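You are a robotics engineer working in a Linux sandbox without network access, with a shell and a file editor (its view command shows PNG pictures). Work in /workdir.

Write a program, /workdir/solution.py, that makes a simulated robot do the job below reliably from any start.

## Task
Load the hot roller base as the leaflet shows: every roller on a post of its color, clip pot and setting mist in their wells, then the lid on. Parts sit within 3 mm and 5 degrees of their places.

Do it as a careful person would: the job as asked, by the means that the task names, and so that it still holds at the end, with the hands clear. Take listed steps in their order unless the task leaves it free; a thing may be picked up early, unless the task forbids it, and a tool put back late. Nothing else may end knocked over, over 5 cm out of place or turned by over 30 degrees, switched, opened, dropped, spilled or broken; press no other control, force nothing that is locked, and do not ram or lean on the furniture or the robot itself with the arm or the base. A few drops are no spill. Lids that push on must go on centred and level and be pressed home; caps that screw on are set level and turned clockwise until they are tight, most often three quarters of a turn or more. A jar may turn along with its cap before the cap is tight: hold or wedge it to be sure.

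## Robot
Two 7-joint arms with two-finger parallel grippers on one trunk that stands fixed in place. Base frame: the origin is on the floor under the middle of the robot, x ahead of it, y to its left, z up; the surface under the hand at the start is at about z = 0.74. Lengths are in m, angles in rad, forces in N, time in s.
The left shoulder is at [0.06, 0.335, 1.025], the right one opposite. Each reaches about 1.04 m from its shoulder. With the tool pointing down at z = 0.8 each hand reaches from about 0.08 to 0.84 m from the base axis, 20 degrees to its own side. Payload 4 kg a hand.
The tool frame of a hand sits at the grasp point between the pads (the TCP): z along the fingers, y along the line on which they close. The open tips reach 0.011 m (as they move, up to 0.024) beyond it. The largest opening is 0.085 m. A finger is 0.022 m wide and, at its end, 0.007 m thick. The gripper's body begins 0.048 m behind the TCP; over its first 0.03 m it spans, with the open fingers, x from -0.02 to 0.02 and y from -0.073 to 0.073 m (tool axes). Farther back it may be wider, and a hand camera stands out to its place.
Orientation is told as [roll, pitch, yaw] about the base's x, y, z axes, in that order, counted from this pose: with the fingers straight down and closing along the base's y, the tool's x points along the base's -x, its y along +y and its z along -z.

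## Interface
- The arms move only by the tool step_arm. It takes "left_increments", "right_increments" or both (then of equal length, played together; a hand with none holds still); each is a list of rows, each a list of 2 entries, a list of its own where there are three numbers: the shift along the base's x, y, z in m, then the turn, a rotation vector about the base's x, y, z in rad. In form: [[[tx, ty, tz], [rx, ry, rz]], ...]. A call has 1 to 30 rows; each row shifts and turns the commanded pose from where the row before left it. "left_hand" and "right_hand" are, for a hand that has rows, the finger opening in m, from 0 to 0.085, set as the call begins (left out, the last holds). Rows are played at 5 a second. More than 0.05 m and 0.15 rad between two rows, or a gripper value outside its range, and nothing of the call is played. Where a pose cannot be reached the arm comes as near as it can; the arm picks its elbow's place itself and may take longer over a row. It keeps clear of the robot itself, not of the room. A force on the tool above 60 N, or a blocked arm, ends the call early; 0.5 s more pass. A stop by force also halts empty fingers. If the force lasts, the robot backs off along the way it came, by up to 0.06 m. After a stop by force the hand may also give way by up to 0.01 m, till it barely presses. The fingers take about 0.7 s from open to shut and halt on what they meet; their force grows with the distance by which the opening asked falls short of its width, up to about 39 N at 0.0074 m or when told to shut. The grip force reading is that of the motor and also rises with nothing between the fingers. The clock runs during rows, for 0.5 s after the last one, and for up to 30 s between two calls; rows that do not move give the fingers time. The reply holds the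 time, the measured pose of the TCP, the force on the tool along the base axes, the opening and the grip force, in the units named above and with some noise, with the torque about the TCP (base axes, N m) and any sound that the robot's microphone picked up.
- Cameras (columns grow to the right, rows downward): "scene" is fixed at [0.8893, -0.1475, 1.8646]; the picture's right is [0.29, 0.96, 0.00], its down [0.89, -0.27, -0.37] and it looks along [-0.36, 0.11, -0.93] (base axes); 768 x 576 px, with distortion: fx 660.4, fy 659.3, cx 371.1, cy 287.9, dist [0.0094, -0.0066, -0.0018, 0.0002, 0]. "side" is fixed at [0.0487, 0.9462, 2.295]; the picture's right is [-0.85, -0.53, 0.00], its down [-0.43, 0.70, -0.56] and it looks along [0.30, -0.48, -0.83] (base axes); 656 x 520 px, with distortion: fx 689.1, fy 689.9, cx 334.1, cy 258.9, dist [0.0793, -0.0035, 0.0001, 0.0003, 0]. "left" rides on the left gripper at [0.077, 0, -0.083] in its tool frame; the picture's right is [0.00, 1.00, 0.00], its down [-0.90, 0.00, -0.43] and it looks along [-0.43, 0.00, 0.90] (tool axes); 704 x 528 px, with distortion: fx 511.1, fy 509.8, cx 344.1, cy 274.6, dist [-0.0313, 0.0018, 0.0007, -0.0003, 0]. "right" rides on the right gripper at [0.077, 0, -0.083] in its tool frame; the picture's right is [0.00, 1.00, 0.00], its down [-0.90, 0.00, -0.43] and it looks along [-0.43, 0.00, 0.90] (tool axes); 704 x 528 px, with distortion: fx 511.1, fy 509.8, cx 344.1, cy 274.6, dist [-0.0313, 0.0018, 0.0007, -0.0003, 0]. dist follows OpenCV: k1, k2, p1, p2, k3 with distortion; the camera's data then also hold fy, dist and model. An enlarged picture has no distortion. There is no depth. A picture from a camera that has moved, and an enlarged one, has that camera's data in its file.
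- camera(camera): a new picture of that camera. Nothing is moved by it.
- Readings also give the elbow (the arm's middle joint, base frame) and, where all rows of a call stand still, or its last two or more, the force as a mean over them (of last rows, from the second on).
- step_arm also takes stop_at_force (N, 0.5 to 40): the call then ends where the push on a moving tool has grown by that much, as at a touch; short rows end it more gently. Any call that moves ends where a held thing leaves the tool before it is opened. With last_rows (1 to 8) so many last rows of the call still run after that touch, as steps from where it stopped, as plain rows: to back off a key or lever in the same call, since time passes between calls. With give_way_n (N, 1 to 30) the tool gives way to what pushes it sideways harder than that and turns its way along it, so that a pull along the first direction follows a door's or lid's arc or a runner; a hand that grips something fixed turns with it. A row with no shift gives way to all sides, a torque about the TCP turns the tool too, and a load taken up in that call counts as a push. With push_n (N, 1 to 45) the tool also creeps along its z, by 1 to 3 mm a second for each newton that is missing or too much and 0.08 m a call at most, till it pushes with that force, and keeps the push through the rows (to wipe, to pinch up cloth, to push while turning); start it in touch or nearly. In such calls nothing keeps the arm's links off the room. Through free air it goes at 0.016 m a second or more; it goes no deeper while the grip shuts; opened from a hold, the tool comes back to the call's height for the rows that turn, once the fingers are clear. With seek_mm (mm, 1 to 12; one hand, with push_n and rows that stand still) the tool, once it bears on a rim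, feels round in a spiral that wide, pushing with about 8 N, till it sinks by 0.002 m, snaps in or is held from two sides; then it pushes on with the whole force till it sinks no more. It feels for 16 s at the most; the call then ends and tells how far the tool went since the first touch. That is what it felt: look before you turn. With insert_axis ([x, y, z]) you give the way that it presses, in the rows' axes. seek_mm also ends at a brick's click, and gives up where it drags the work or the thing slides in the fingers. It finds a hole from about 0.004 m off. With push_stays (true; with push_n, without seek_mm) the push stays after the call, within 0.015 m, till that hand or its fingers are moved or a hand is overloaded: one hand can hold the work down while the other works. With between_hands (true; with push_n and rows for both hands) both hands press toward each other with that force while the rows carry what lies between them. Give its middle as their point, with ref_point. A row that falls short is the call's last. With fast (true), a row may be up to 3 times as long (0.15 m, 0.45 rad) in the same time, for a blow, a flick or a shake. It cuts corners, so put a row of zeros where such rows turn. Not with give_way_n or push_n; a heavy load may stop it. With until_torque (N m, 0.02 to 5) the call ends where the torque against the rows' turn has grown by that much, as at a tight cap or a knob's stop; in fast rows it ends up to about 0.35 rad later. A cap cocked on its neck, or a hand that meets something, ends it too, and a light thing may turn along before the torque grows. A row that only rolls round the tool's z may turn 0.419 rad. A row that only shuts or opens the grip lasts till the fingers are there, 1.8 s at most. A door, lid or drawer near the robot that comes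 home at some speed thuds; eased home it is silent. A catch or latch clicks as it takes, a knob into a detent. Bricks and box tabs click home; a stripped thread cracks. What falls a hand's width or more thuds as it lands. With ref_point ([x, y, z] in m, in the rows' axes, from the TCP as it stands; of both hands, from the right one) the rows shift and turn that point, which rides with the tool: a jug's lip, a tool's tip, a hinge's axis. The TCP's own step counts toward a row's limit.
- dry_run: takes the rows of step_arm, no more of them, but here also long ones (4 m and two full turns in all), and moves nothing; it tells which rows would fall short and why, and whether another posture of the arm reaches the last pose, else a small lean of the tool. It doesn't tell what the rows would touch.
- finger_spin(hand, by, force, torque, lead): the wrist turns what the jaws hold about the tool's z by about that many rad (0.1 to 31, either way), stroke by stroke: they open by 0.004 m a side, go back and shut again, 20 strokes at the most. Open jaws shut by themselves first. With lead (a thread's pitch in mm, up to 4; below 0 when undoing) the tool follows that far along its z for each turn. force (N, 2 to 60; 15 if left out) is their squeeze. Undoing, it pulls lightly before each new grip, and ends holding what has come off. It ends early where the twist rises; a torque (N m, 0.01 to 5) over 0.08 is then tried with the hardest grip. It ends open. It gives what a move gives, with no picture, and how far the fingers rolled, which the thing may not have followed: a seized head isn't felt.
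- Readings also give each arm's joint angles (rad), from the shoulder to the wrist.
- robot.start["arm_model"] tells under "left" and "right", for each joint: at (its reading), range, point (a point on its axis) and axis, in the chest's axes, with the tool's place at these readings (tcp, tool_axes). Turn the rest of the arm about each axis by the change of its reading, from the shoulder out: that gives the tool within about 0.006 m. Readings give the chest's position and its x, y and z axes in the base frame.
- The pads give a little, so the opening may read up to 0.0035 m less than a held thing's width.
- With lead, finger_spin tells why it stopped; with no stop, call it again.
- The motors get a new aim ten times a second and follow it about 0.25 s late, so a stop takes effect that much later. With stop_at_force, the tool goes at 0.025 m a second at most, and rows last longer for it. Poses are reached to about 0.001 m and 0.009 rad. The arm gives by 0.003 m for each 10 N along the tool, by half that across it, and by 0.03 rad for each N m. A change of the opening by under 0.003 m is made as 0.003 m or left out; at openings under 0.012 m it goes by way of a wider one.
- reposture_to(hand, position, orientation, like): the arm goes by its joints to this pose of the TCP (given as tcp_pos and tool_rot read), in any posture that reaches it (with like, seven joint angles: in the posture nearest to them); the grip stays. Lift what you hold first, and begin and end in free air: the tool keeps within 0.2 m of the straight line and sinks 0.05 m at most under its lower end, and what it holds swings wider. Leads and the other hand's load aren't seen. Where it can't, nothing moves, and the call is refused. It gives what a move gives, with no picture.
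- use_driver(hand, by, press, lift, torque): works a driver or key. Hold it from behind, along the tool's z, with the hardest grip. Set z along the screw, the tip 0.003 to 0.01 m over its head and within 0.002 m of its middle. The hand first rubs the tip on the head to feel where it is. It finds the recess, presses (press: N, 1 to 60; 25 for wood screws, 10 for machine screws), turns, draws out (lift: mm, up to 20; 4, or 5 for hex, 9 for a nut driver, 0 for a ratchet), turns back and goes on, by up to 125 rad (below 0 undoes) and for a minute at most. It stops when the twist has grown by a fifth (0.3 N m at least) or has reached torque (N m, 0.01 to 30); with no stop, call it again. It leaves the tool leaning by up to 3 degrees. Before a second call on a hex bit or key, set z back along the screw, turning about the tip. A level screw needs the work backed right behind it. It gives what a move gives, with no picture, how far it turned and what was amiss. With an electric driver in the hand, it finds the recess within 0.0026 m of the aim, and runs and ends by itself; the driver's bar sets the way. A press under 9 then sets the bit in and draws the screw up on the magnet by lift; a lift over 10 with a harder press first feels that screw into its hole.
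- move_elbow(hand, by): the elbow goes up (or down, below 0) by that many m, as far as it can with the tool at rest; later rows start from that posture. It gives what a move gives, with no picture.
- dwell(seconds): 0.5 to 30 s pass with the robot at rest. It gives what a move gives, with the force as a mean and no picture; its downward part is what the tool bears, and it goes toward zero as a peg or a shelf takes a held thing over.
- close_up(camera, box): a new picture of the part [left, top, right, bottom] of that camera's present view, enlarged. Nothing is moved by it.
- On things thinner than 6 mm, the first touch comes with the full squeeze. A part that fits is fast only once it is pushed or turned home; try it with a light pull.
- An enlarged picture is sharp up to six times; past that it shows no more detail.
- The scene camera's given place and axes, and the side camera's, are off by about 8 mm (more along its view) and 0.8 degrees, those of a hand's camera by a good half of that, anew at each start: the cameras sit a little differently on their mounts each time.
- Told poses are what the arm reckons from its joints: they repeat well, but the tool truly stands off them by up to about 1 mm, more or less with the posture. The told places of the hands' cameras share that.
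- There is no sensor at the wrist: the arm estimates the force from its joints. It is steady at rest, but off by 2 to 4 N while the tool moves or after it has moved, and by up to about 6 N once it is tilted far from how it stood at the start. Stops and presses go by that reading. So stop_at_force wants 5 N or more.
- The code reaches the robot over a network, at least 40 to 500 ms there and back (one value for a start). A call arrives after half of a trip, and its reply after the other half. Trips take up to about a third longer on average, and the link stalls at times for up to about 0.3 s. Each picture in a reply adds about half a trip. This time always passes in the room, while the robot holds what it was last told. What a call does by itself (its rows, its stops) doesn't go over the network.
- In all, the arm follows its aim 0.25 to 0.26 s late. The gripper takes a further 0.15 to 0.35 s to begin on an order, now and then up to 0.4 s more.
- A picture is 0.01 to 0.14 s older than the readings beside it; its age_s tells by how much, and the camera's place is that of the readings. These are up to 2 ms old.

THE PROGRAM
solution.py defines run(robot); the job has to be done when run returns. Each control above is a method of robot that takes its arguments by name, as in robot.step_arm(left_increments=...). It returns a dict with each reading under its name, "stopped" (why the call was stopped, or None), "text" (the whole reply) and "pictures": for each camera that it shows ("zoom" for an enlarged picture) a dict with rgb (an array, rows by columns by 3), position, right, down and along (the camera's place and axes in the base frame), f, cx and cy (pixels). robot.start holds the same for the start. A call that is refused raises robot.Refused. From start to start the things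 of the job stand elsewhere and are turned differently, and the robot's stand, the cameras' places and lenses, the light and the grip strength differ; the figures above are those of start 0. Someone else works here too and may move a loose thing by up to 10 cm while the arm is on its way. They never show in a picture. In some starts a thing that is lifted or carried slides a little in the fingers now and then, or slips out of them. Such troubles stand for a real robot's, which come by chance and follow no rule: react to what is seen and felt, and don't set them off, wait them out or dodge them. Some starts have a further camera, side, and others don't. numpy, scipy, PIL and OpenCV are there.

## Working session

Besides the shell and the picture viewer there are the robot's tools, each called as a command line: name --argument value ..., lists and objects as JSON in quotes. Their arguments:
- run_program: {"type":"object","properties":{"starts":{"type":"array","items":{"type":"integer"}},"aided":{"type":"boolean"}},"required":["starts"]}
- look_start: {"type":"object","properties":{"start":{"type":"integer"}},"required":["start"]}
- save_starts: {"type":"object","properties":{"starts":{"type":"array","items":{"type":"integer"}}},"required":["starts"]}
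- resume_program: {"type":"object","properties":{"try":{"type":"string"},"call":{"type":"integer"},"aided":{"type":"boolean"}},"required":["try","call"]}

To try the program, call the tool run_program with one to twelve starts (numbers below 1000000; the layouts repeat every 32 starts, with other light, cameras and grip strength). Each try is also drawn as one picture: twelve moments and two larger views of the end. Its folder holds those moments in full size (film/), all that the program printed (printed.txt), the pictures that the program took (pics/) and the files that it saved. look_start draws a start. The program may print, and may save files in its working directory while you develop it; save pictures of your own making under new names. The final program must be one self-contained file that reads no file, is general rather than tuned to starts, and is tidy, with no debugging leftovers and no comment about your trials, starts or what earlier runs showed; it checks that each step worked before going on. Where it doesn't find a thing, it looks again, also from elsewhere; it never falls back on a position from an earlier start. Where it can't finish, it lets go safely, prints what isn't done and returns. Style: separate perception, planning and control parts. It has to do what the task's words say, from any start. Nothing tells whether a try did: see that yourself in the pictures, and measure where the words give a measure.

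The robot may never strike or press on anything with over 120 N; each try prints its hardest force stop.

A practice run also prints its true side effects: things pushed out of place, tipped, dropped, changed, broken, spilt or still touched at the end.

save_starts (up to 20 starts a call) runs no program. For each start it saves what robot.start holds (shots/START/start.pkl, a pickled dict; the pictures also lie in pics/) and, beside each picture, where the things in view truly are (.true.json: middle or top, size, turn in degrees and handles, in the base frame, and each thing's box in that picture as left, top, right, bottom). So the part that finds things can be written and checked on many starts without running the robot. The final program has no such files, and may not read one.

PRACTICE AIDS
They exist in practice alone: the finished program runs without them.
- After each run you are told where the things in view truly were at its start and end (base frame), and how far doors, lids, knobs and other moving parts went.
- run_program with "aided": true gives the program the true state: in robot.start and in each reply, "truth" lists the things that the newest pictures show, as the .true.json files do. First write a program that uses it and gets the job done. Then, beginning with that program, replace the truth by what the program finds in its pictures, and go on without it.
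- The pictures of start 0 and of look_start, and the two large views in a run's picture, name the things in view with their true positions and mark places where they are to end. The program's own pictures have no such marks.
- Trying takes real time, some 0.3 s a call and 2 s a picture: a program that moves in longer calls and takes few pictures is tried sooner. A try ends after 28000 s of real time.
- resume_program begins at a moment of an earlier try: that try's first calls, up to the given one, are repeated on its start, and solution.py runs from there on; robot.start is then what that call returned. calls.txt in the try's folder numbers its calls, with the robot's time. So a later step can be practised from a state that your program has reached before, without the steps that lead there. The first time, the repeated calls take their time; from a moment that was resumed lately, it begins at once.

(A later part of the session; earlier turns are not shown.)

```bash
cd /workdir; cat src/a_model.py src/b_perception.py
```

```text
"""Load a hot roller base as its leaflet shows.

The order is the leaflet's: large, medium and small rollers, clip pot, setting mist, lid.
The file has five parts: the model of the set and of the hand, perception, planning,
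control, and the job that ties them together. Lengths are in m, angles in rad.
"""
from dataclasses import dataclass, field

import cv2
import numpy as np
from scipy.optimize import least_squares
from scipy.spatial.transform import Rotation

# ======================================================================================
# Model: geometry, the parts of the set, the hand
# ======================================================================================

UP = np.array([0.0, 0.0, 1.0])
deg = np.radians


def unit(vector):
    return vector / np.maximum(np.linalg.norm(vector, axis=-1, keepdims=True), 1e-12)


def wrap(angle, middle=0.0, period=2 * np.pi):
    """The equivalent angle that lies nearest to middle."""
    return (angle - middle + period / 2) % period - period / 2 + middle


def turn(rotation_vector):
    return Rotation.from_rotvec(rotation_vector).as_matrix()


def spokes(count):
    """Level unit vectors, evenly spread round the z axis."""
    angle = np.arange(count) * 2 * np.pi / count
    return np.c_[np.cos(angle), np.sin(angle), np.zeros(count)]


class Pose:
    """A frame: its origin p and its axes, the columns of R."""

    def __init__(self, p, R=None):
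        self.p = np.array(p, float)
        self.R = np.eye(3) if R is None else np.array(R, float)

    @classmethod
    def level(cls, p, yaw):
        return cls(p, turn(UP * yaw))

    def __matmul__(self, other):
        return Pose(self.apply(other.p), self.R @ other.R)

    def inverse(self):
        return Pose(-self.p @ self.R, self.R.T)

    def apply(self, points):
        return np.asarray(points, float) @ self.R.T + self.p

    def local(self, points):
        return (np.asarray(points, float) - self.p) @ self.R

    def shifted(self, shift):
        return Pose(self.p + shift, self.R)

    def at_height(self, z):
        return Pose([self.p[0], self.p[1], z], self.R)

    def angle_to(self, other):
        return Rotation.from_matrix(self.R.T @ other.R).magnitude()

    @property
    def axis(self):
        return self.R[:, 2]

    @property
    def yaw(self):
        return np.arctan2(self.R[1, 0], self.R[0, 0])

    @property
    def lean(self):
        return np.arccos(np.clip(self.R[2, 2], -1, 1))


@dataclass(frozen=True, eq=False)
class Kind:
    """A round part. Its frame sits in the middle of its top, z pointing up its axis."""
    name: str
    colour: str
    radius: float
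    height: float
    mark: float         # radius of the white dot or cap on top
    cap: float          # height of that cap; 0 for a printed dot
    grip: float         # how far under the top the hand takes it
    post: float         # radius of the post that it goes on; 0 for a well
    bands: tuple = ()   # (from, to, radius, colour) down the axis, unless it is a plain roller

    @property
    def sections(self):
        return self.bands or ((0.0, self.height, self.radius, self.colour),)


LARGE = Kind("large roller", "purple", 0.0185, 0.062, 0.0085, 0.0, 0.008, 0.009)
MEDIUM = Kind("medium roller", "pink", 0.0155, 0.062, 0.0071, 0.0, 0.008, 0.007)
SMALL = Kind("small roller", "teal", 0.0125, 0.062, 0.00575, 0.0, 0.008, 0.005)
POT = Kind("clip pot", "yellow", 0.025, 0.048, 0.0245, 0.006, 0.004, 0.0,
           ((0.0, 0.007, 0.0245, "white"), (0.009, 0.042, 0.025, "yellow")))
MIST = Kind("setting mist", "blue", 0.015, 0.072, 0.0099, 0.0165, 0.020, 0.0,
            ((0.0, 0.017, 0.010, "white"), (0.018, 0.0255, 0.0147, "blue"),
             (0.0255, 0.048, 0.015, "white"), (0.048, 0.071, 0.0147, "blue")))
CAP_ROUNDING = 0.002
KINDS = (LARGE, MEDIUM, SMALL, POT, MIST)

# The base's frame sits in the middle of its dark deck, x pointing toward the wells.
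TABLE_GUESS = 0.74
TRAY_FLOOR = 0.004
DECK_HEIGHT = 0.046
DECK_STEP = 0.012
DECK_HALF = np.array([0.150, 0.085])
BASE_HALF = np.array([0.158, 0.093])
POST_HEIGHT = 0.048
RING_MARGIN = 0.003
WELL_MARGIN = 0.001

# The lid's frame sits in the middle of its handle's top, x along the handle.
LID_HEIGHT = 0.108
LID_HALF = np.array([0.1555, 0.0905])
LID_WALL = 0.0028
LID_SHOULDER = 0.030
HANDLE_HALF = np.array([0.0278, 0.0068])
HANDLE_HEIGHT = 0.0224
LID_ON_BASE = Pose([0, 0, LID_HEIGHT - DECK_STEP])


@dataclass(frozen=True, eq=False)
class Slot:
    """A post or a well of the base."""
    kind: Kind
    x: float
    y: float

    @property
    def mouth(self):
        return np.array([self.x, self.y, 0.0])

    @property
    def entry(self):
        """Height over the deck at which a part's foot first meets the slot."""
        return POST_HEIGHT if self.kind.post else 0.0

    @property
    def seat(self):
        """Where the top of a seated part is."""
        return self.mouth + UP * (self.kind.height - (0.0 if self.kind.post else DECK_STEP))


SLOTS = tuple(Slot(kind, x, y) for kind, y in ((LARGE, 0.055), (MEDIUM, 0.0), (SMALL, -0.055))
              for x in (-0.112, -0.056, 0.0, 0.056)) + (Slot(POT, 0.1128, 0.0342), Slot(MIST, 0.1128, -0.0358))


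@dataclass(eq=False)
class Thing:
    """A loose round part, with how far off the camera was that told its pose."""
    kind: Kind
    pose: Pose
    distance: float = 1.0

    @property
    def upright(self):
        return self.pose.lean < deg(12)

    @property
    def middle(self):
        return self.pose.apply(-UP * self.kind.height / 2)


@dataclass
class Scene:
    """What is known of the table."""
    base: Pose = None
    lid: Pose = None
    filled: set = field(default_factory=set)
    things: list = field(default_factory=list)
    clutter: np.ndarray = field(default_factory=lambda: np.zeros((0, 4)))

    @property
    def table(self):
        return TABLE_GUESS if self.base is None else self.base.p[2] - DECK_HEIGHT

    def loose(self, kind):
        return [thing for thing in self.things if thing.kind is kind]

    def open_slots(self, kind):
        return [slot for slot in SLOTS if slot.kind is kind and slot not in self.filled]

    def on_base(self, point, margin=0.0):
        return np.all(np.abs(self.base.local(point)[:2]) < BASE_HALF + margin)

    def base_columns(self):
        """Posts and seated parts as rows of x, y, top, radius."""
        rows = []
        for slot in SLOTS:
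            if slot in self.filled:
                rows.append([*self.base.apply(slot.seat), slot.kind.radius])
            elif slot.kind.post:
                rows.append([*self.base.apply(slot.mouth + UP * POST_HEIGHT), slot.kind.post])
        return np.array(rows)

    def loose_columns(self, without=None):
        """Loose parts as rows of x, y, top, radius; one that lies takes several rows."""
        rows = []
        for thing in self.things:
            kind = thing.kind
            if thing is without:
                continue
            if thing.upright:
                rows.append([*thing.pose.p, kind.radius])
                continue
            for depth in np.linspace(0.003, kind.height - 0.003, 5):
                rows.append([*(thing.pose.apply(-UP * depth) + UP * kind.radius), kind.radius])
        return np.array(rows).reshape(-1, 4)


FULL_OPENING = 0.085
CAMERA_IN_TOOL = Pose([0.077, 0.0, -0.083], Rotation.from_euler("YZ", deg([-25.5, 90])).as_matrix())
FINGERS_DOWN = np.diag([1.0, -1.0, -1.0])


def tool_axes(heading, tilt, roll=0.0):
    """Tool axes with the camera toward heading and the fingers leaning that way by tilt."""
    return Rotation.from_euler("ZXY", [heading, roll, -tilt]).as_matrix() @ FINGERS_DOWN


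def tool_angles(axes):
    heading, roll, pitch = Rotation.from_matrix(axes @ FINGERS_DOWN).as_euler("ZXY")
    return np.array([heading, -pitch, roll])


def finger_reach(opening):
    """How far the finger tips stand beyond the grasp point."""
    return np.interp(opening, [0, 0.025, 0.04, 0.06, 0.085], [0.024, 0.023, 0.0215, 0.018, 0.011])


def finger_slabs(opening):
    """One finger as slabs: (half width in x, inner y, outer y, z) from its tip back."""
    y, z = opening / 2, finger_reach(opening)
    return np.array([[0.011, y, y + 0.007, z], [0.011, y, y + 0.008, z - 0.006],
                     [0.012, y, y + 0.0135, z - 0.008], [0.0135, y, y + 0.016, z - 0.030],
                     [0.0135, y, y + 0.028, z - 0.040], [0.019, y, y + 0.033, z - 0.050],
                     [0.020, 0.01, 0.058 + 0.35 * y, -0.070]])


# ======================================================================================
# Perception
# ======================================================================================

# colour: ranges of (middle hue, half width in degrees, least and most saturation)
HUES = {"purple": [(275, 27, 0.22, 1.0)], "pink": [(342, 24, 0.05, 0.70)], "teal": [(177, 27, 0.22, 1.0)],
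        "blue": [(224, 20, 0.38, 1.0)], "yellow": [(52, 12, 0.45, 1.0), (36, 7, 0.76, 1.0)],
        "red": [(4, 10, 0.70, 1.0)]}
# colour: weights of red, green and blue in a measure that falls at the colour's edge
CONTRASTS = {"purple": (0, -1, 1), "pink": (0.5, -1, 0.5), "teal": (-1, 1, 0), "blue": (-1, 0, 1),
             "yellow": (0, 1, -1), "dark": (-0.6, -0.4, 0), "tint": (-1.4, -1, 0)}


def has_colour(rgb, colour):
    """Which of these colour values count as the named colour."""
    if colour == "tint":
        return np.ones(rgb.shape[:-1], bool)
    hsv = cv2.cvtColor(np.ascontiguousarray(rgb, np.float32).reshape(-1, 1, 3), cv2.COLOR_RGB2HSV)
    hue, saturation, value = np.moveaxis(hsv.reshape(rgb.shape), -1, 0)
    if colour == "white":
        return (saturation * value < 0.2 * value + 4) & (value > 14)
    if colour == "dark":
        return (saturation * value < 26) & (value < 190)
    return (saturation * value > 9) & np.any(
        [(np.abs(wrap(hue - middle, 0, 360)) < spread) & (saturation >= least) & (saturation <= most)
         for middle, spread, least, most in HUES[colour]], 0)


def contrast(rgb, colour):
    return rgb.min(-1) if colour == "white" else rgb @ np.float32(CONTRASTS[colour])


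def white_balance(pictures):
    """Gains that make the greyish parts of these pictures grey."""
    pixels = np.concatenate([cv2.blur(picture["rgb"], (5, 5))[::4, ::4].reshape(-1, 3) for picture in pictures])
    pixels = pixels[(pixels.max(1) < 248) & (pixels.max(1) > 45)].astype(np.float32)
    gains = np.ones(3, np.float32)
    for limit in (0.22, 0.14, 0.10):
        balanced = pixels * gains
        grey = pixels[np.ptp(balanced, axis=1) < limit * balanced.max(1)]
        if len(grey) > 200:
            gains = (grey.mean() / grey.mean(0)).astype(np.float32)
    return gains


class Lens:
    """Where a picture was taken from, corrected by the camera's mount, and how it projects."""

    def __init__(self, picture, mount):
        told = Rotation.from_matrix(np.array([picture[name] for name in ("right", "down", "along")]).T)
        self.pose = Pose(picture["position"], told.as_matrix()) @ Pose(mount[:3], turn(mount[3:]))
        self.focal = np.array([picture["f"], picture.get("fy", picture["f"])])
        self.centre = np.array([picture["cx"], picture["cy"]])
        self.distortion = np.array(picture.get("dist", np.zeros(5)), float)

    def project(self, points):
        local = self.pose.local(points)
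        flat = np.clip(local[..., :2] / np.maximum(local[..., 2:], 0.004), -2.5, 2.5)
        x, y = flat[..., 0], flat[..., 1]
        k1, k2, p1, p2, k3 = self.distortion
        r2 = np.minimum(x * x + y * y, 1.2)
        gain = 1 + r2 * (k1 + r2 * (k2 + r2 * k3))
        bent = np.stack([x * gain + 2 * p1 * x * y + p2 * (r2 + 2 * x * x),
                         y * gain + 2 * p2 * x * y + p1 * (r2 + 2 * y * y)], -1)
        return bent * self.focal + self.centre

    def rays(self, pixels):
        flat = (np.asarray(pixels, float).reshape(-1, 1, 2) - self.centre) / self.focal
        flat = cv2.undistortPoints(flat, np.eye(3), self.distortion).reshape(-1, 2)
        return unit(np.c_[flat, np.ones(len(flat))] @ self.pose.R.T)

    def slide_to(self, points, z):
        """The points at height z that lie on the same lines of sight."""
        way = np.asarray(points) - self.pose.p
        return self.pose.p + way * (z - self.pose.p[2]) / np.minimum(way[..., 2:], -1e-3)

    def scale(self, points):
        """Pixels to the metre at these points."""
        return self.focal[0] / np.maximum(self.pose.local(points)[..., 2], 0.02)


class View(Lens):
    """A picture of a hand camera, with the part of it that the hand does not hide."""

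    def __init__(self, picture, mount, gains, opening):
        super().__init__(picture, mount)
        self.picture = picture
        self.tool = Lens(picture, np.zeros(6)).pose @ CAMERA_IN_TOOL.inverse()
        raw = cv2.GaussianBlur(picture["rgb"].astype(np.float32), (0, 0), 0.8)
        clipped = np.clip((raw.min(-1, keepdims=True) - 215) / 35, 0, 1)
        self.rgb = raw * (gains + (1 - gains) * clipped)
        self.free = np.zeros(raw.shape[:2], np.uint8)
        self.free[2:-2, 2:-2] = 1
        slabs = finger_slabs(opening)
        for side in (1, -1):
            for pair in zip(slabs, slabs[1:]):
                self.fill(self.free, self.tool.apply([[sign * x, side * y, z] for x, inner, outer, z in pair
                                                      for sign in (1, -1) for y in (inner, outer)]), 0)
        self._masks = {}

    def fill(self, image, points, value):
        """Paint the outline of a convex body."""
        hull = cv2.convexHull(self.project(points).astype(np.float32))
        cv2.fillConvexPoly(image, np.round(hull * 8).astype(np.int32), value, shift=3)

    def hide(self, points):
        """Leave a convex body, such as a held part, out of what is looked at."""
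        self.fill(self.free, points, 0)

    def mask(self, colour):
        if colour not in self._masks:
            self._masks[colour] = has_colour(self.rgb, colour)
        return self._masks[colour]

    def sample(self, pixels):
        """Colours at these pixels, and whether the pixels are in free view."""
        grid = np.asarray(pixels, np.float32)
        grid = grid if grid.ndim == 3 else grid[None]
        rgb = cv2.remap(self.rgb, grid, None, cv2.INTER_LINEAR)
        free = cv2.remap(self.free, grid, None, cv2.INTER_NEAREST) > 0
        return rgb.reshape(*np.shape(pixels)[:-1], 3), free.reshape(np.shape(pixels)[:-1])

    def shows(self, points):
        return self.sample(self.project(np.reshape(points, (-1, 3))))[1]

    def from_above(self, z, step):
        """The picture laid onto a level plane: points, their colours, and which are in view."""
        rows, columns = self.free.shape
        corners = self.rays([[0, 0], [columns, 0], [0, rows], [columns, rows]])
        reach = np.clip(self.slide_to(self.pose.p + corners, z) - self.pose.p, -0.45, 0.45) + self.pose.p
        x, y = np.meshgrid(*(np.arange(reach[:, i].min(), reach[:, i].max() + 8 * step, step) for i in (0, 1)))
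< truncated lines 385-578 >
...  rows, columns = points.shape[:2]
    guesses = []
    for yaw in np.arange(0, 2 * np.pi, deg(3)):
        score, rotation = 0, turn(UP * yaw)
        for place, colour in probes:
            dx, dy = np.round((rotation @ place)[:2] / step).astype(int) + 45
            score = score + padded[colour][dy:dy + rows, dx:dx + columns]
        best = np.unravel_index(score.argmax(), score.shape)
        guesses.append((score[best], Pose.level(points[best], yaw)))
    score, guess = max(guesses, key=lambda item: item[0])
    if score < 2.5:
        return None
    fits = [track_base(view, scene, guess @ Pose([x, 0, 0]), 0.006, free_tilt) for x in (0, -0.056, 0.056)]
    best = max(fits, key=lambda fit: fit.hits.sum() * fit.support())
    best = track_base(view, scene, best.pose, 0.003, free_tilt)
    return best if best.support() > 0.55 and best.support(0) > 0.35 and best.hits.sum() > 60 else None


def solve_mount(views, bases):
    """The camera's true mount and the base's pose, from the base as each view shows it.

    Returns the mount as a shift and a turn in the camera's axes, the base, and the worst
    view's remaining error in pixels.
    """
    marks = np.array([slot.mouth for slot in SLOTS])
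    sightings = []
    for view, base in zip(views, bases):
        points = base.apply(marks)
        shown = view.shows(points)
        sightings.append((view.picture, marks[shown], view.project(points[shown])))

    def errors(x):
        base = Pose.level(x[6:9], x[9])
        return [(Lens(picture, x[:6]).project(base.apply(points)) - pixels).ravel()
                for picture, points, pixels in sightings]

    def residuals(x):
        return np.concatenate([0.5 * error for error in errors(x)] + [x[:3] / 0.006, x[3:6] / 0.01])

    x = least_squares(residuals, np.r_[np.zeros(6), bases[0].p, bases[0].yaw], x_scale=1e-3).x
    return x[:6], Pose.level(x[6:9], x[9]), max(np.sqrt(np.mean(error ** 2)) for error in errors(x))


# ---- rollers, pot and mist ------------------------------------------------------------

def part_hull(kind, pose, margin=0.0):
    return pose.apply(np.vstack([(kind.radius + margin) * spokes(16) + UP * z
                                 for z in (margin, -kind.height - margin)]))


def top_outline(kind, mark):
    """The white dot or cap, and the far side of a roller's top."""
    def outline(eye):
        if kind.cap:
            rim = circle(-UP * CAP_ROUNDING, mark - CAP_ROUNDING, "white", 64)
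            slope = np.maximum(np.sum((rim.points - eye) * rim.outward, 1), 0) / max(eye[2], 0.01)
            rim.points = rim.points + CAP_ROUNDING * unit(rim.outward + np.outer(slope, UP))
            return [rim.wall(eye, kind.cap - CAP_ROUNDING)]
        edges = [circle(np.zeros(3), mark, "white")]
        if mark < kind.radius:
            rim = circle(np.zeros(3), kind.radius, kind.colour)
            edges.append(rim.only(~rim.faces(eye)))
        return edges
    return outline


def whole_outline(kind):
    """The top of a part that is seen from above it, and its foot or the edges of its label."""
    def outline(eye):
        rims = [circle(-UP * end, radius, colour, 96) for _, end, radius, colour in kind.bands[1:-1] or kind.sections[-1:]]
        return top_outline(kind, kind.mark)(eye) + [rim.only(rim.faces(eye)) for rim in rims]
    return outline


def paint(view, kind, pose):
    """Where each colour of a part would be in the picture."""
    image = np.zeros(view.free.shape, np.uint8)
    eye = pose.local(view.pose.p)
    colours = ["white", kind.colour]
    for start, end, radius, colour in sorted(kind.sections, key=lambda s: -abs(eye[2] + (s[0] + s[1]) / 2)):
        ring = radius * spokes(24)
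        view.fill(image, pose.apply(np.vstack([ring - UP * start, ring - UP * end])), 1 + colours.index(colour))
    if eye[2] > 0 and not kind.cap:
        view.fill(image, pose.apply(kind.mark * spokes(24)), 1)
    return {colour: image == 1 + index for index, colour in enumerate(colours)}


def colour_match(view, kind, pose):
    """The share of a part's own colour that is where it should be; None if little of it shows."""
    area = cv2.erode((paint(view, kind, pose)[kind.colour] & (view.free > 0)).astype(np.uint8), np.ones((3, 3)))
    least = (0.5 * kind.radius * view.scale(pose.p)) ** 2
    return view.mask(kind.colour)[area > 0].mean() if area.sum() > least else None


def track_top(view, kind, top, shift):
    """Fit the top of an upright part near a guess, at the guess's height; None if it isn't there."""
    freedom = [shift, shift, 0.002, FIXED, FIXED, FIXED]
    reaches = [min(2 * shift, 0.8 * kind.mark), 0.002, 0.001]
    # Glare can bleach a pink top until it is white from rim to rim.
    for mark in (kind.mark, kind.radius) if kind is MEDIUM else (kind.mark,):
        fit = fit_outline([view], top_outline(kind, mark), Pose(top), freedom, reaches)
        if fit.support(0) > 0.6 and fit.hits[0] > 24 and abs(fit.pose.p[2] - top[2]) < 0.01:
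            match = colour_match(view, kind, fit.pose)
            if (kind is POT) if match is None else match > (0.3 if mark > kind.mark or kind.cap else 0.5):
                return view.slide_to(fit.pose.p, top[2])
    return None


def find_standing(view, level):
    """All upright parts in a view that stand at about this level, as (kind, top)."""
    step, plane = 0.001, level + LARGE.height
    points, rgb, free = view.from_above(plane, step)
    whiteness = rgb.min(-1)
    found = []
    for kind, mark in [(kind, kind.mark) for kind in KINDS] + [(MEDIUM, MEDIUM.radius)]:
        radius = mark / step * (view.pose.p[2] - plane) / max(view.pose.p[2] - level - kind.height, 0.02)
        half = int(radius + 7)
        distance = np.hypot(*np.mgrid[-half:half + 1, -half:half + 1])
        inside = (distance < radius - 1) & (distance > 0.5 * radius - 1)
        outside = (distance > radius + 1) & (distance < radius + 5)
        response = cv2.filter2D(whiteness, -1, np.float32(inside / inside.sum() - outside / outside.sum()))
        white = cv2.filter2D(np.float32(has_colour(rgb, "white") & free), -1, np.float32(inside / inside.sum()))
        near = cv2.blur(np.float32(has_colour(rgb, kind.colour) & free), (4 * half, 4 * half))
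        peaks = ((response == cv2.dilate(response, np.ones((half, half)))) & (white > 0.6)
                 & (response > (30 if mark > 0.009 else 6)) & ((near > 0.01) | (kind is POT)))
        for index in np.argsort(-(np.minimum(response, 40) * (near + 0.02))[peaks])[:12]:
            guess = view.slide_to(points[peaks][index], level + kind.height)
            if any(np.linalg.norm((guess - top)[:2]) < 0.015 for _, top in found):
                continue
            top = track_top(view, kind, guess, 0.003)
            if top is not None:
                found.append((kind, top))
    return found


def note_things(scene, view):
    """Bring the scene's loose parts in line with a view. Returns those that it shows."""
    columns = scene.base_columns()
    shown = []
    for kind, top in find_standing(view, scene.table + TRAY_FLOOR / 2):
        if scene.on_base(top, 0.5 * kind.radius) or behind_columns(view.pose.p, top[None], columns)[0]:
            continue
        seen = Thing(kind, Pose(top), np.linalg.norm(top - view.pose.p))
        known = [thing for thing in scene.loose(kind) if np.linalg.norm(thing.pose.p - top) < kind.radius]
        if not known:
            scene.things.append(seen)
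        elif seen.distance < known[0].distance + 0.02 or np.linalg.norm(known[0].pose.p - top) > 0.005:
            known[0].pose, known[0].distance = seen.pose, seen.distance
        shown.append(known[0] if known else seen)
    for thing in [thing for thing in scene.things if thing not in shown]:
        kind, top = thing.kind, thing.pose.p
        if not view.shows(top + 0.7 * kind.radius * spokes(8)).all():
            continue
        top = track_top(view, kind, top, 0.003)
        if top is not None:
            thing.pose = Pose(top)
            shown.append(thing)
        elif (colour_match(view, kind, thing.pose) or 0) < 0.35:
            scene.things.remove(thing)
    return shown


def slot_is_filled(view, base, slot):
    """Whether a part sits in the slot; None if the view doesn't tell."""
    kind, seat = slot.kind, base.apply(slot.seat)
    if not view.shows(seat + 0.7 * kind.mark * spokes(8)).all():
        return None
    top = track_top(view, kind, seat, 0.002)
    match = colour_match(view, kind, Pose(seat if top is None else top))
    if top is not None and np.linalg.norm(top - seat) < 0.003 and (match is None or match > 0.7 or kind.cap):
        return True
    return False if match is not None and match < 0.4 else None


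def fit_in_fingers(view, outline, guess, swing, reaches):
    """Fit a part that can slide along the pads and swing between them."""
    return fit_outline([view], outline, guess, [0.004, 0.001, 0.004, deg(0.4), swing, FIXED], reaches, view.tool.R)


def track_held_top(view, kind, expected):
    """Fit the top of a part between the fingers. Only a roller's dot tells a swing, and only a clear one."""
    outline = top_outline(kind, kind.mark)
    best = fit_in_fingers(view, outline, expected, deg(5), [0.003, 0.0015, 0.0006])
    if best.support(0) < 0.6:
        for slide in (-0.005, 0.0, 0.006, 0.013):
            for swing in deg([0, -15, 15]):
                rotation = turn(view.tool.R[:, 1] * swing)
                top = view.tool.p + rotation @ (expected.p - view.tool.p - expected.axis * slide)
                fit = fit_in_fingers(view, outline, Pose(top, rotation @ expected.R), deg(8),
                                     [0.005, 0.003, 0.0015, 0.0006])
                best = max(best, fit, key=lambda item: item.hits.sum())
    if kind.cap or best.pose.axis @ expected.axis > np.cos(deg(4)):
        fit = fit_in_fingers(view, outline, Pose(best.pose.p, expected.R), FIXED, [0.0015, 0.0006])
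        return fit if fit.support(0) > 0.5 else best
    return best


def track_held(view, kind, expected):
    """Fit a part between the fingers, down to its foot or its label where these stand out."""
    top = track_held_top(view, kind, expected)
    fits = [fit_in_fingers(view, whole_outline(kind), Pose(top.pose.p, turn(view.tool.R[:, 1] * swing) @ top.pose.R),
                           deg(3), [0.003, 0.0015, 0.0006]) for swing in deg([0, -5, 5, -11, 11] if kind.cap else [0])]
    fits = [fit for fit in fits if fit.support(slice(len(top.hits), None)) > 0.6 and fit.hits[0] > 0.8 * top.hits[0]]
    best = max(fits, key=lambda fit: fit.hits.sum(), default=top)
    return best if best.pose.axis @ top.pose.axis < np.cos(deg(1.5)) else top


def has_slid(view, kind, expected):
    """Whether a held part's top has left the place between the fingers where it was."""
    fit = track_held_top(view, kind, expected)
    shift = view.project(fit.pose.p) - view.project(expected.p)
    return (fit.support(0) < 0.5 or np.linalg.norm(shift) > 3 or np.linalg.norm(fit.pose.p - expected.p) > 0.002
            or fit.pose.angle_to(expected) > deg(3))


def find_clutter(view, level):
    """Bins and cloths near the work as rows of x, y, top, radius."""
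    points, rgb, free = view.from_above(level + 0.045, 0.003)
    rows = []
    for colours, height in ((("blue",), 0.05), (("red", "yellow"), 0.09)):
        mask = np.any([has_colour(rgb, colour) for colour in colours], 0) & free
        _, labels, stats, _ = cv2.connectedComponentsWithStats(cv2.morphologyEx(
            mask.astype(np.uint8), cv2.MORPH_OPEN, np.ones((3, 3))))
        wide = np.flatnonzero(stats[1:, 2:4].max(1) * 0.003 > 0.1) + 1
        for x, y, _ in points[::3, ::3][np.isin(labels, wide)[::3, ::3]]:
            rows.append([x, y, level + height, 0.006])
    return np.array(rows).reshape(-1, 4)


# ---- the lid --------------------------------------------------------------------------

def lid_hull(pose):
    return pose.apply([[x * LID_HALF[0], y * LID_HALF[1], z] for x in (1, -1) for y in (1, -1)
                       for z in (-HANDLE_HEIGHT, -LID_HEIGHT)])


def handle_hull(pose, margin=0.0):
    half = HANDLE_HALF + margin
    return pose.apply([[x * half[0], y * half[1], z] for x in (1, -1) for y in (1, -1)
                       for z in (margin, -HANDLE_HEIGHT)])


def lid_outline(eye):
    """The handle, the lid's outer outline, and the foot of the walls seen through its top."""
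    handle = rectangle(HANDLE_HALF, -0.0035, "purple", 0.003, 0.001)
    top = rectangle(LID_HALF, -LID_SHOULDER, "tint", 0.02, 0.005)
    foot = rectangle(LID_HALF - LID_WALL, -LID_HEIGHT, "tint", 0.02, 0.005)
    foot = Edge(foot.points, -foot.outward, "tint")
    return [handle.wall(eye, HANDLE_HEIGHT - 0.0035), top.wall(eye, LID_HEIGHT - LID_SHOULDER),
            foot.only(np.sum((eye - foot.points) * foot.outward, 1) > 0.015)]


def track_lid(views, guess, shift, free_tilt=False):
    """Fit the lid near a guess that may be off by about shift."""
    tilt = 0.03 if free_tilt else FIXED
    freedom = [shift, shift, max(shift, 0.004) if free_tilt else 0.0005, tilt, tilt, shift / 0.06]
    reaches = [r for r in (0.010, 0.005) if r < 2.1 * shift] + [0.003, 0.0015]
    return fit_outline(views, lid_outline, guess, freedom, reaches)


def track_held_lid(view, expected):
    """Fit the lid as it hangs between the fingers."""
    freedom = [0.003, 0.003, 0.003, deg(2), deg(2), deg(1)]
    fits = [fit_outline([view], lid_outline, expected, freedom, reaches)
            for reaches in ([0.003, 0.002, 0.001], [0.012, 0.007, 0.004, 0.002, 0.001])]
    return max(fits, key=lambda fit: fit.hits.sum())


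def find_lid(view, height, free_tilt=False):
    """Search a whole view for the lid, with its handle's top at about this height."""
    step = 0.001
    points, rgb, free = view.from_above(height, step)
    mask = cv2.morphologyEx(np.uint8(has_colour(rgb, "purple") & free), cv2.MORPH_OPEN, np.ones((7, 7)))
    # A handle is too narrow to hold the disc that fits into a purple roller or its ring.
    wide = cv2.morphologyEx(mask, cv2.MORPH_OPEN, cv2.getStructuringElement(cv2.MORPH_ELLIPSE, (33, 33)))
    fits = []
    for contour in cv2.findContours(mask - wide, cv2.RETR_EXTERNAL, cv2.CHAIN_APPROX_NONE)[0]:
        centre, size, angle = cv2.minAreaRect(contour)
        if not (0.045 < max(size) * step < 0.085 and 0.009 < min(size) * step < 0.033):
            continue
        middle = points[0, 0] + step * np.array([*centre, 0])
        guess = Pose.level(middle, deg(angle) + (np.pi / 2 if size[1] > size[0] else 0))
        handle = fit_outline([view], lambda eye: lid_outline(eye)[:1], guess,
                             [0.005, 0.005, FIXED, FIXED, FIXED, 0.1], [0.007, 0.004, 0.002])
        fits.append(track_lid([view], handle.pose, 0.003, free_tilt))
    fits = [fit for fit in fits if fit.support(0) > 0.3 and fit.support(slice(1, None)) > 0.4]
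    return max(fits, key=lambda fit: fit.hits.sum(), default=None)
```

```bash
cd /workdir; sed -n 120,335p src/b_perception.py
```

```text
        grid = grid if grid.ndim == 3 else grid[None]
        rgb = cv2.remap(self.rgb, grid, None, cv2.INTER_LINEAR)
        free = cv2.remap(self.free, grid, None, cv2.INTER_NEAREST) > 0
        return rgb.reshape(*np.shape(pixels)[:-1], 3), free.reshape(np.shape(pixels)[:-1])

    def shows(self, points):
        return self.sample(self.project(np.reshape(points, (-1, 3))))[1]

    def from_above(self, z, step):
        """The picture laid onto a level plane: points, their colours, and which are in view."""
        rows, columns = self.free.shape
        corners = self.rays([[0, 0], [columns, 0], [0, rows], [columns, rows]])
        reach = np.clip(self.slide_to(self.pose.p + corners, z) - self.pose.p, -0.45, 0.45) + self.pose.p
        x, y = np.meshgrid(*(np.arange(reach[:, i].min(), reach[:, i].max() + 8 * step, step) for i in (0, 1)))
        points = np.stack([x, y, np.full_like(x, z)], -1)
        return (points, *self.sample(self.project(points)))


# ---- fitting outlines to edges --------------------------------------------------------

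@dataclass
class Edge:
    """Points on a body's outline, in its frame, with the colour that lies inside."""
    points: np.ndarray
    outward: np.ndarray
    colour: str
    along: np.ndarray = None

    def __post_init__(self):
        if self.along is None:
            self.along = np.cross(UP, self.outward)

    def only(self, keep):
        return Edge(self.points[keep], self.outward[keep], self.colour, self.along[keep])

    def faces(self, eye):
        return np.sum((eye - self.points) * self.outward, 1) > 0

    def wall(self, eye, height):
        """The outline of a wall that reaches down from here: its foot where it faces the eye."""
        return Edge(self.points - np.outer(self.faces(eye), UP * height), self.outward, self.colour)


def circle(centre, radius, colour, count=48):
    return Edge(centre + radius * spokes(count), spokes(count), colour)


def rectangle(half, z, colour, corner, spacing):
    points, outward = [], []
    for across, along in ((0, 1), (1, 0)):
        length = half[along] - corner
        for side in (1, -1):
            for offset in np.linspace(-length, length, max(4, int(2 * length / spacing))):
                points.append(np.eye(3)[across] * side * half[across] + np.eye(3)[along] * offset + UP * z)
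                outward.append(np.eye(3)[across] * side)
    return Edge(np.array(points), np.array(outward), colour)


def behind_columns(eye, points, columns):
    """Which points are hidden from the eye by upright columns (x, y, top, radius)."""
    if columns is None or len(columns) == 0:
        return np.zeros(len(points), bool)
    way = (eye - points)[:, None, :]
    to_column = columns[None, :, :2] - points[:, None, :2]
    rise = (columns[None, :, 2] - points[:, None, 2]) / np.maximum(way[..., 2], 1e-3)
    nearest = np.sum(to_column * way[..., :2], -1) / np.maximum(np.sum(way[..., :2] ** 2, -1), 1e-9)
    share = np.clip(nearest, 0, np.maximum(rise, 0))
    distance = np.linalg.norm(to_column - share[..., None] * way[..., :2], axis=-1)
    return np.any((distance < columns[:, 3] + 0.0005) & (rise > 0.004), 1)


def find_edge(view, pose, edge, reach):
    """Look across an outline for its edge.

    Returns, for the points in free view: the points, the outline's normals in the picture,
    the pixels of the edge, and whether an edge was found there.
    """
    world = pose.apply(edge.points)
    pixels = view.project(world)
    along = unit(view.project(world + 1e-4 * edge.along @ pose.R.T) - pixels)
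    normals = np.c_[along[:, 1], -along[:, 0]]
    outward = view.project(world + 1e-4 * edge.outward @ pose.R.T) - pixels
    normals *= np.where(np.sum(normals * outward, 1) < 0, -1, 1)[:, None]
    margin = 3
    span = max(2, int(np.ceil(reach * np.median(view.scale(world))))) + margin
    offsets = np.arange(-span, span + 1)
    rgb, free = view.sample(pixels[:, None] + offsets[:, None] * normals[:, None])
    level = contrast(rgb, edge.colour)
    fall = -cv2.sepFilter2D(level, -1, np.float32([-1, -2, 0, 2, 1]) / 8, np.float32([1]))
    inner = np.arange(margin, len(offsets) - margin)
    valid = (has_colour(rgb[:, inner - margin], edge.colour) & free[:, inner - margin] & free[:, inner + margin]
             & (level[:, inner - margin] - level[:, inner + margin] > np.minimum(7, 2 + 0.12 * rgb.max(-1)[:, inner - margin]))
             & (fall[:, inner] >= fall[:, inner - 1]) & (fall[:, inner] > fall[:, inner + 1]))
    merit = np.where(valid, fall[:, inner] / (1 + 0.5 * (offsets[inner] / span) ** 2), 0)
    best, row = inner[merit.argmax(1)], np.arange(len(world))
    before, peak, after = (fall[row, best + i] for i in (-1, 0, 1))
    shift = offsets[best] + np.clip(0.5 * (before - after) / np.minimum(before - 2 * peak + after, -1e-6), -1, 1)
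    seen = free[:, span - margin] & free[:, span + margin]
    return edge.points[seen], normals[seen], (pixels + shift[:, None] * normals)[seen], (merit.max(1) > 0)[seen]


@dataclass
class Fit:
    pose: Pose
    hits: np.ndarray    # for each part of the outline, the points that lie on an edge
    seen: np.ndarray    # and the points that are in view
    spread: np.ndarray  # how uncertain the three shifts and three turns are

    def support(self, parts=slice(None)):
        return np.sum(self.hits[parts]) / max(np.sum(self.seen[parts]), 12)


def fit_outline(views, outline, guess, freedom, reaches, axes=np.eye(3), columns=None):
    """Move a body until its outline lies on the edges in the views.

    outline(eye) lists its edges as seen from a point in its frame. freedom tells how far it
    may be from the guess: three shifts along the given axes and three turns about them.
    """
    freedom = np.asarray(freedom, float)
    state, information = np.zeros(6), np.eye(6)

    def pose_at(x):
        step = x * freedom
        return Pose(guess.p + axes @ step[:3], turn(axes @ step[3:]) @ guess.R)

    def errors(x):
        pose = pose_at(x)
        return np.concatenate([np.zeros(0)] + [np.sum((view.project(pose.apply(points)) - pixels) * normals, 1)
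                                               for view, _, points, normals, pixels in found])

    for reach in reaches:
        pose, found, seen = pose_at(state), [], 0
        for view in views:
            edges = outline(pose.local(view.pose.p))
            counts = np.zeros(len(edges))
            for index, edge in enumerate(edges):
                edge = edge.only(~behind_columns(view.pose.p, pose.apply(edge.points), columns))
                if len(edge.points):
                    points, normals, pixels, good = find_edge(view, pose, edge, reach)
                    counts[index] = len(good)
                    found.append((view, index, points[good], normals[good], pixels[good]))
            seen = seen + counts
        coarse = max(0.8, 0.5 * reach * views[0].scale(pose.p))
        for tolerance in np.geomspace(coarse, max(0.6, coarse / 4), 4):
            error = errors(state)
            slopes = np.array([errors(state + 1e-3 * axis) - error for axis in np.eye(6)]).T * 1e3
            weight = 1 / (1 + (error / tolerance) ** 2) / tolerance ** 2
            information = slopes.T @ (slopes * weight[:, None]) + np.eye(6)
            state = state - np.linalg.solve(information, slopes.T @ (weight * error) + state)
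    parts = np.concatenate([np.zeros(0, int)] + [np.full(len(item[2]), item[1]) for item in found])
    near = np.abs(errors(state)) < max(1.3, 0.00045 * views[0].scale(guess.p))
    hits = np.bincount(parts[near], minlength=len(seen))
    return Fit(pose_at(state), hits, seen, np.sqrt(np.diag(np.linalg.inv(information))) * freedom)


FIXED = 1e-6


# ---- the base -------------------------------------------------------------------------

def base_outline(filled):
    deck = rectangle(DECK_HALF, 0.0, "dark", 0.012, 0.004)

    def outline(eye):
        edges = [deck.wall(eye, DECK_STEP)]
        for slot in SLOTS:
            if slot in filled:
                continue
            if slot.kind.post:
                edges.append(circle(slot.mouth, slot.kind.radius + RING_MARGIN, slot.kind.colour, 32))
            else:
                rim = circle(slot.mouth, slot.kind.radius + WELL_MARGIN, "white")
                edges.append(rim.only(rim.faces(eye)))
        return edges
    return outline


def track_base(view, scene, guess, shift, free_tilt=False):
    """Fit the base near a guess that may be off by about shift."""
    tilt = 0.02 if free_tilt else FIXED
    freedom = [shift, shift, shift if free_tilt else FIXED, tilt, tilt, shift / 0.15]
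    reaches = [r for r in (0.012, 0.007, 0.004) if r < 2.1 * shift] + [0.0025, 0.0012]
    columns = np.vstack([Scene(guess, filled=scene.filled).base_columns(), scene.loose_columns()])
    return fit_outline([view], base_outline(scene.filled), guess, freedom, reaches, columns=columns)


def base_has_moved(view, scene):
    """Whether a view shows that the base no longer stands where it stood."""
    fit = track_base(view, scene, scene.base, 0.002)
    return fit.seen.sum() > 60 and fit.support() < 0.25


def find_base(view, scene, free_tilt=False):
    """Search a whole view for the pattern of coloured rings on the dark deck."""
    step = 0.004
    points, rgb, free = view.from_above(scene.table + DECK_HEIGHT, step / 2)
    points = points[::2, ::2]

    def share(colour, size):
        blurred = cv2.blur((has_colour(rgb, colour) & free).astype(np.float32), (size, size))
        return np.ascontiguousarray(blurred[::2, ::2])

    shares = {kind.colour: share(kind.colour, 15) for kind in (LARGE, MEDIUM, SMALL)}
    shares["dark"] = 0.3 * share("dark", 5)
    probes = [(slot.mouth, slot.kind.colour) for slot in SLOTS if slot.kind.post]
    probes += [(np.array([x, y, 0]), "dark") for x in (-0.14, 0.085, 0.14) for y in (-0.072, 0.0, 0.072)]
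    padded = {colour: np.pad(image, 45) for colour, image in shares.items()}
    rows, columns = points.shape[:2]
    guesses = []
    for yaw in np.arange(0, 2 * np.pi, deg(3)):
        score, rotation = 0, turn(UP * yaw)
        for place, colour in probes:
            dx, dy = np.round((rotation @ place)[:2] / step).astype(int) + 45
            score = score + padded[colour][dy:dy + rows, dx:dx + columns]
        best = np.unravel_index(score.argmax(), score.shape)
        guesses.append((score[best], Pose.level(points[best], yaw)))
```

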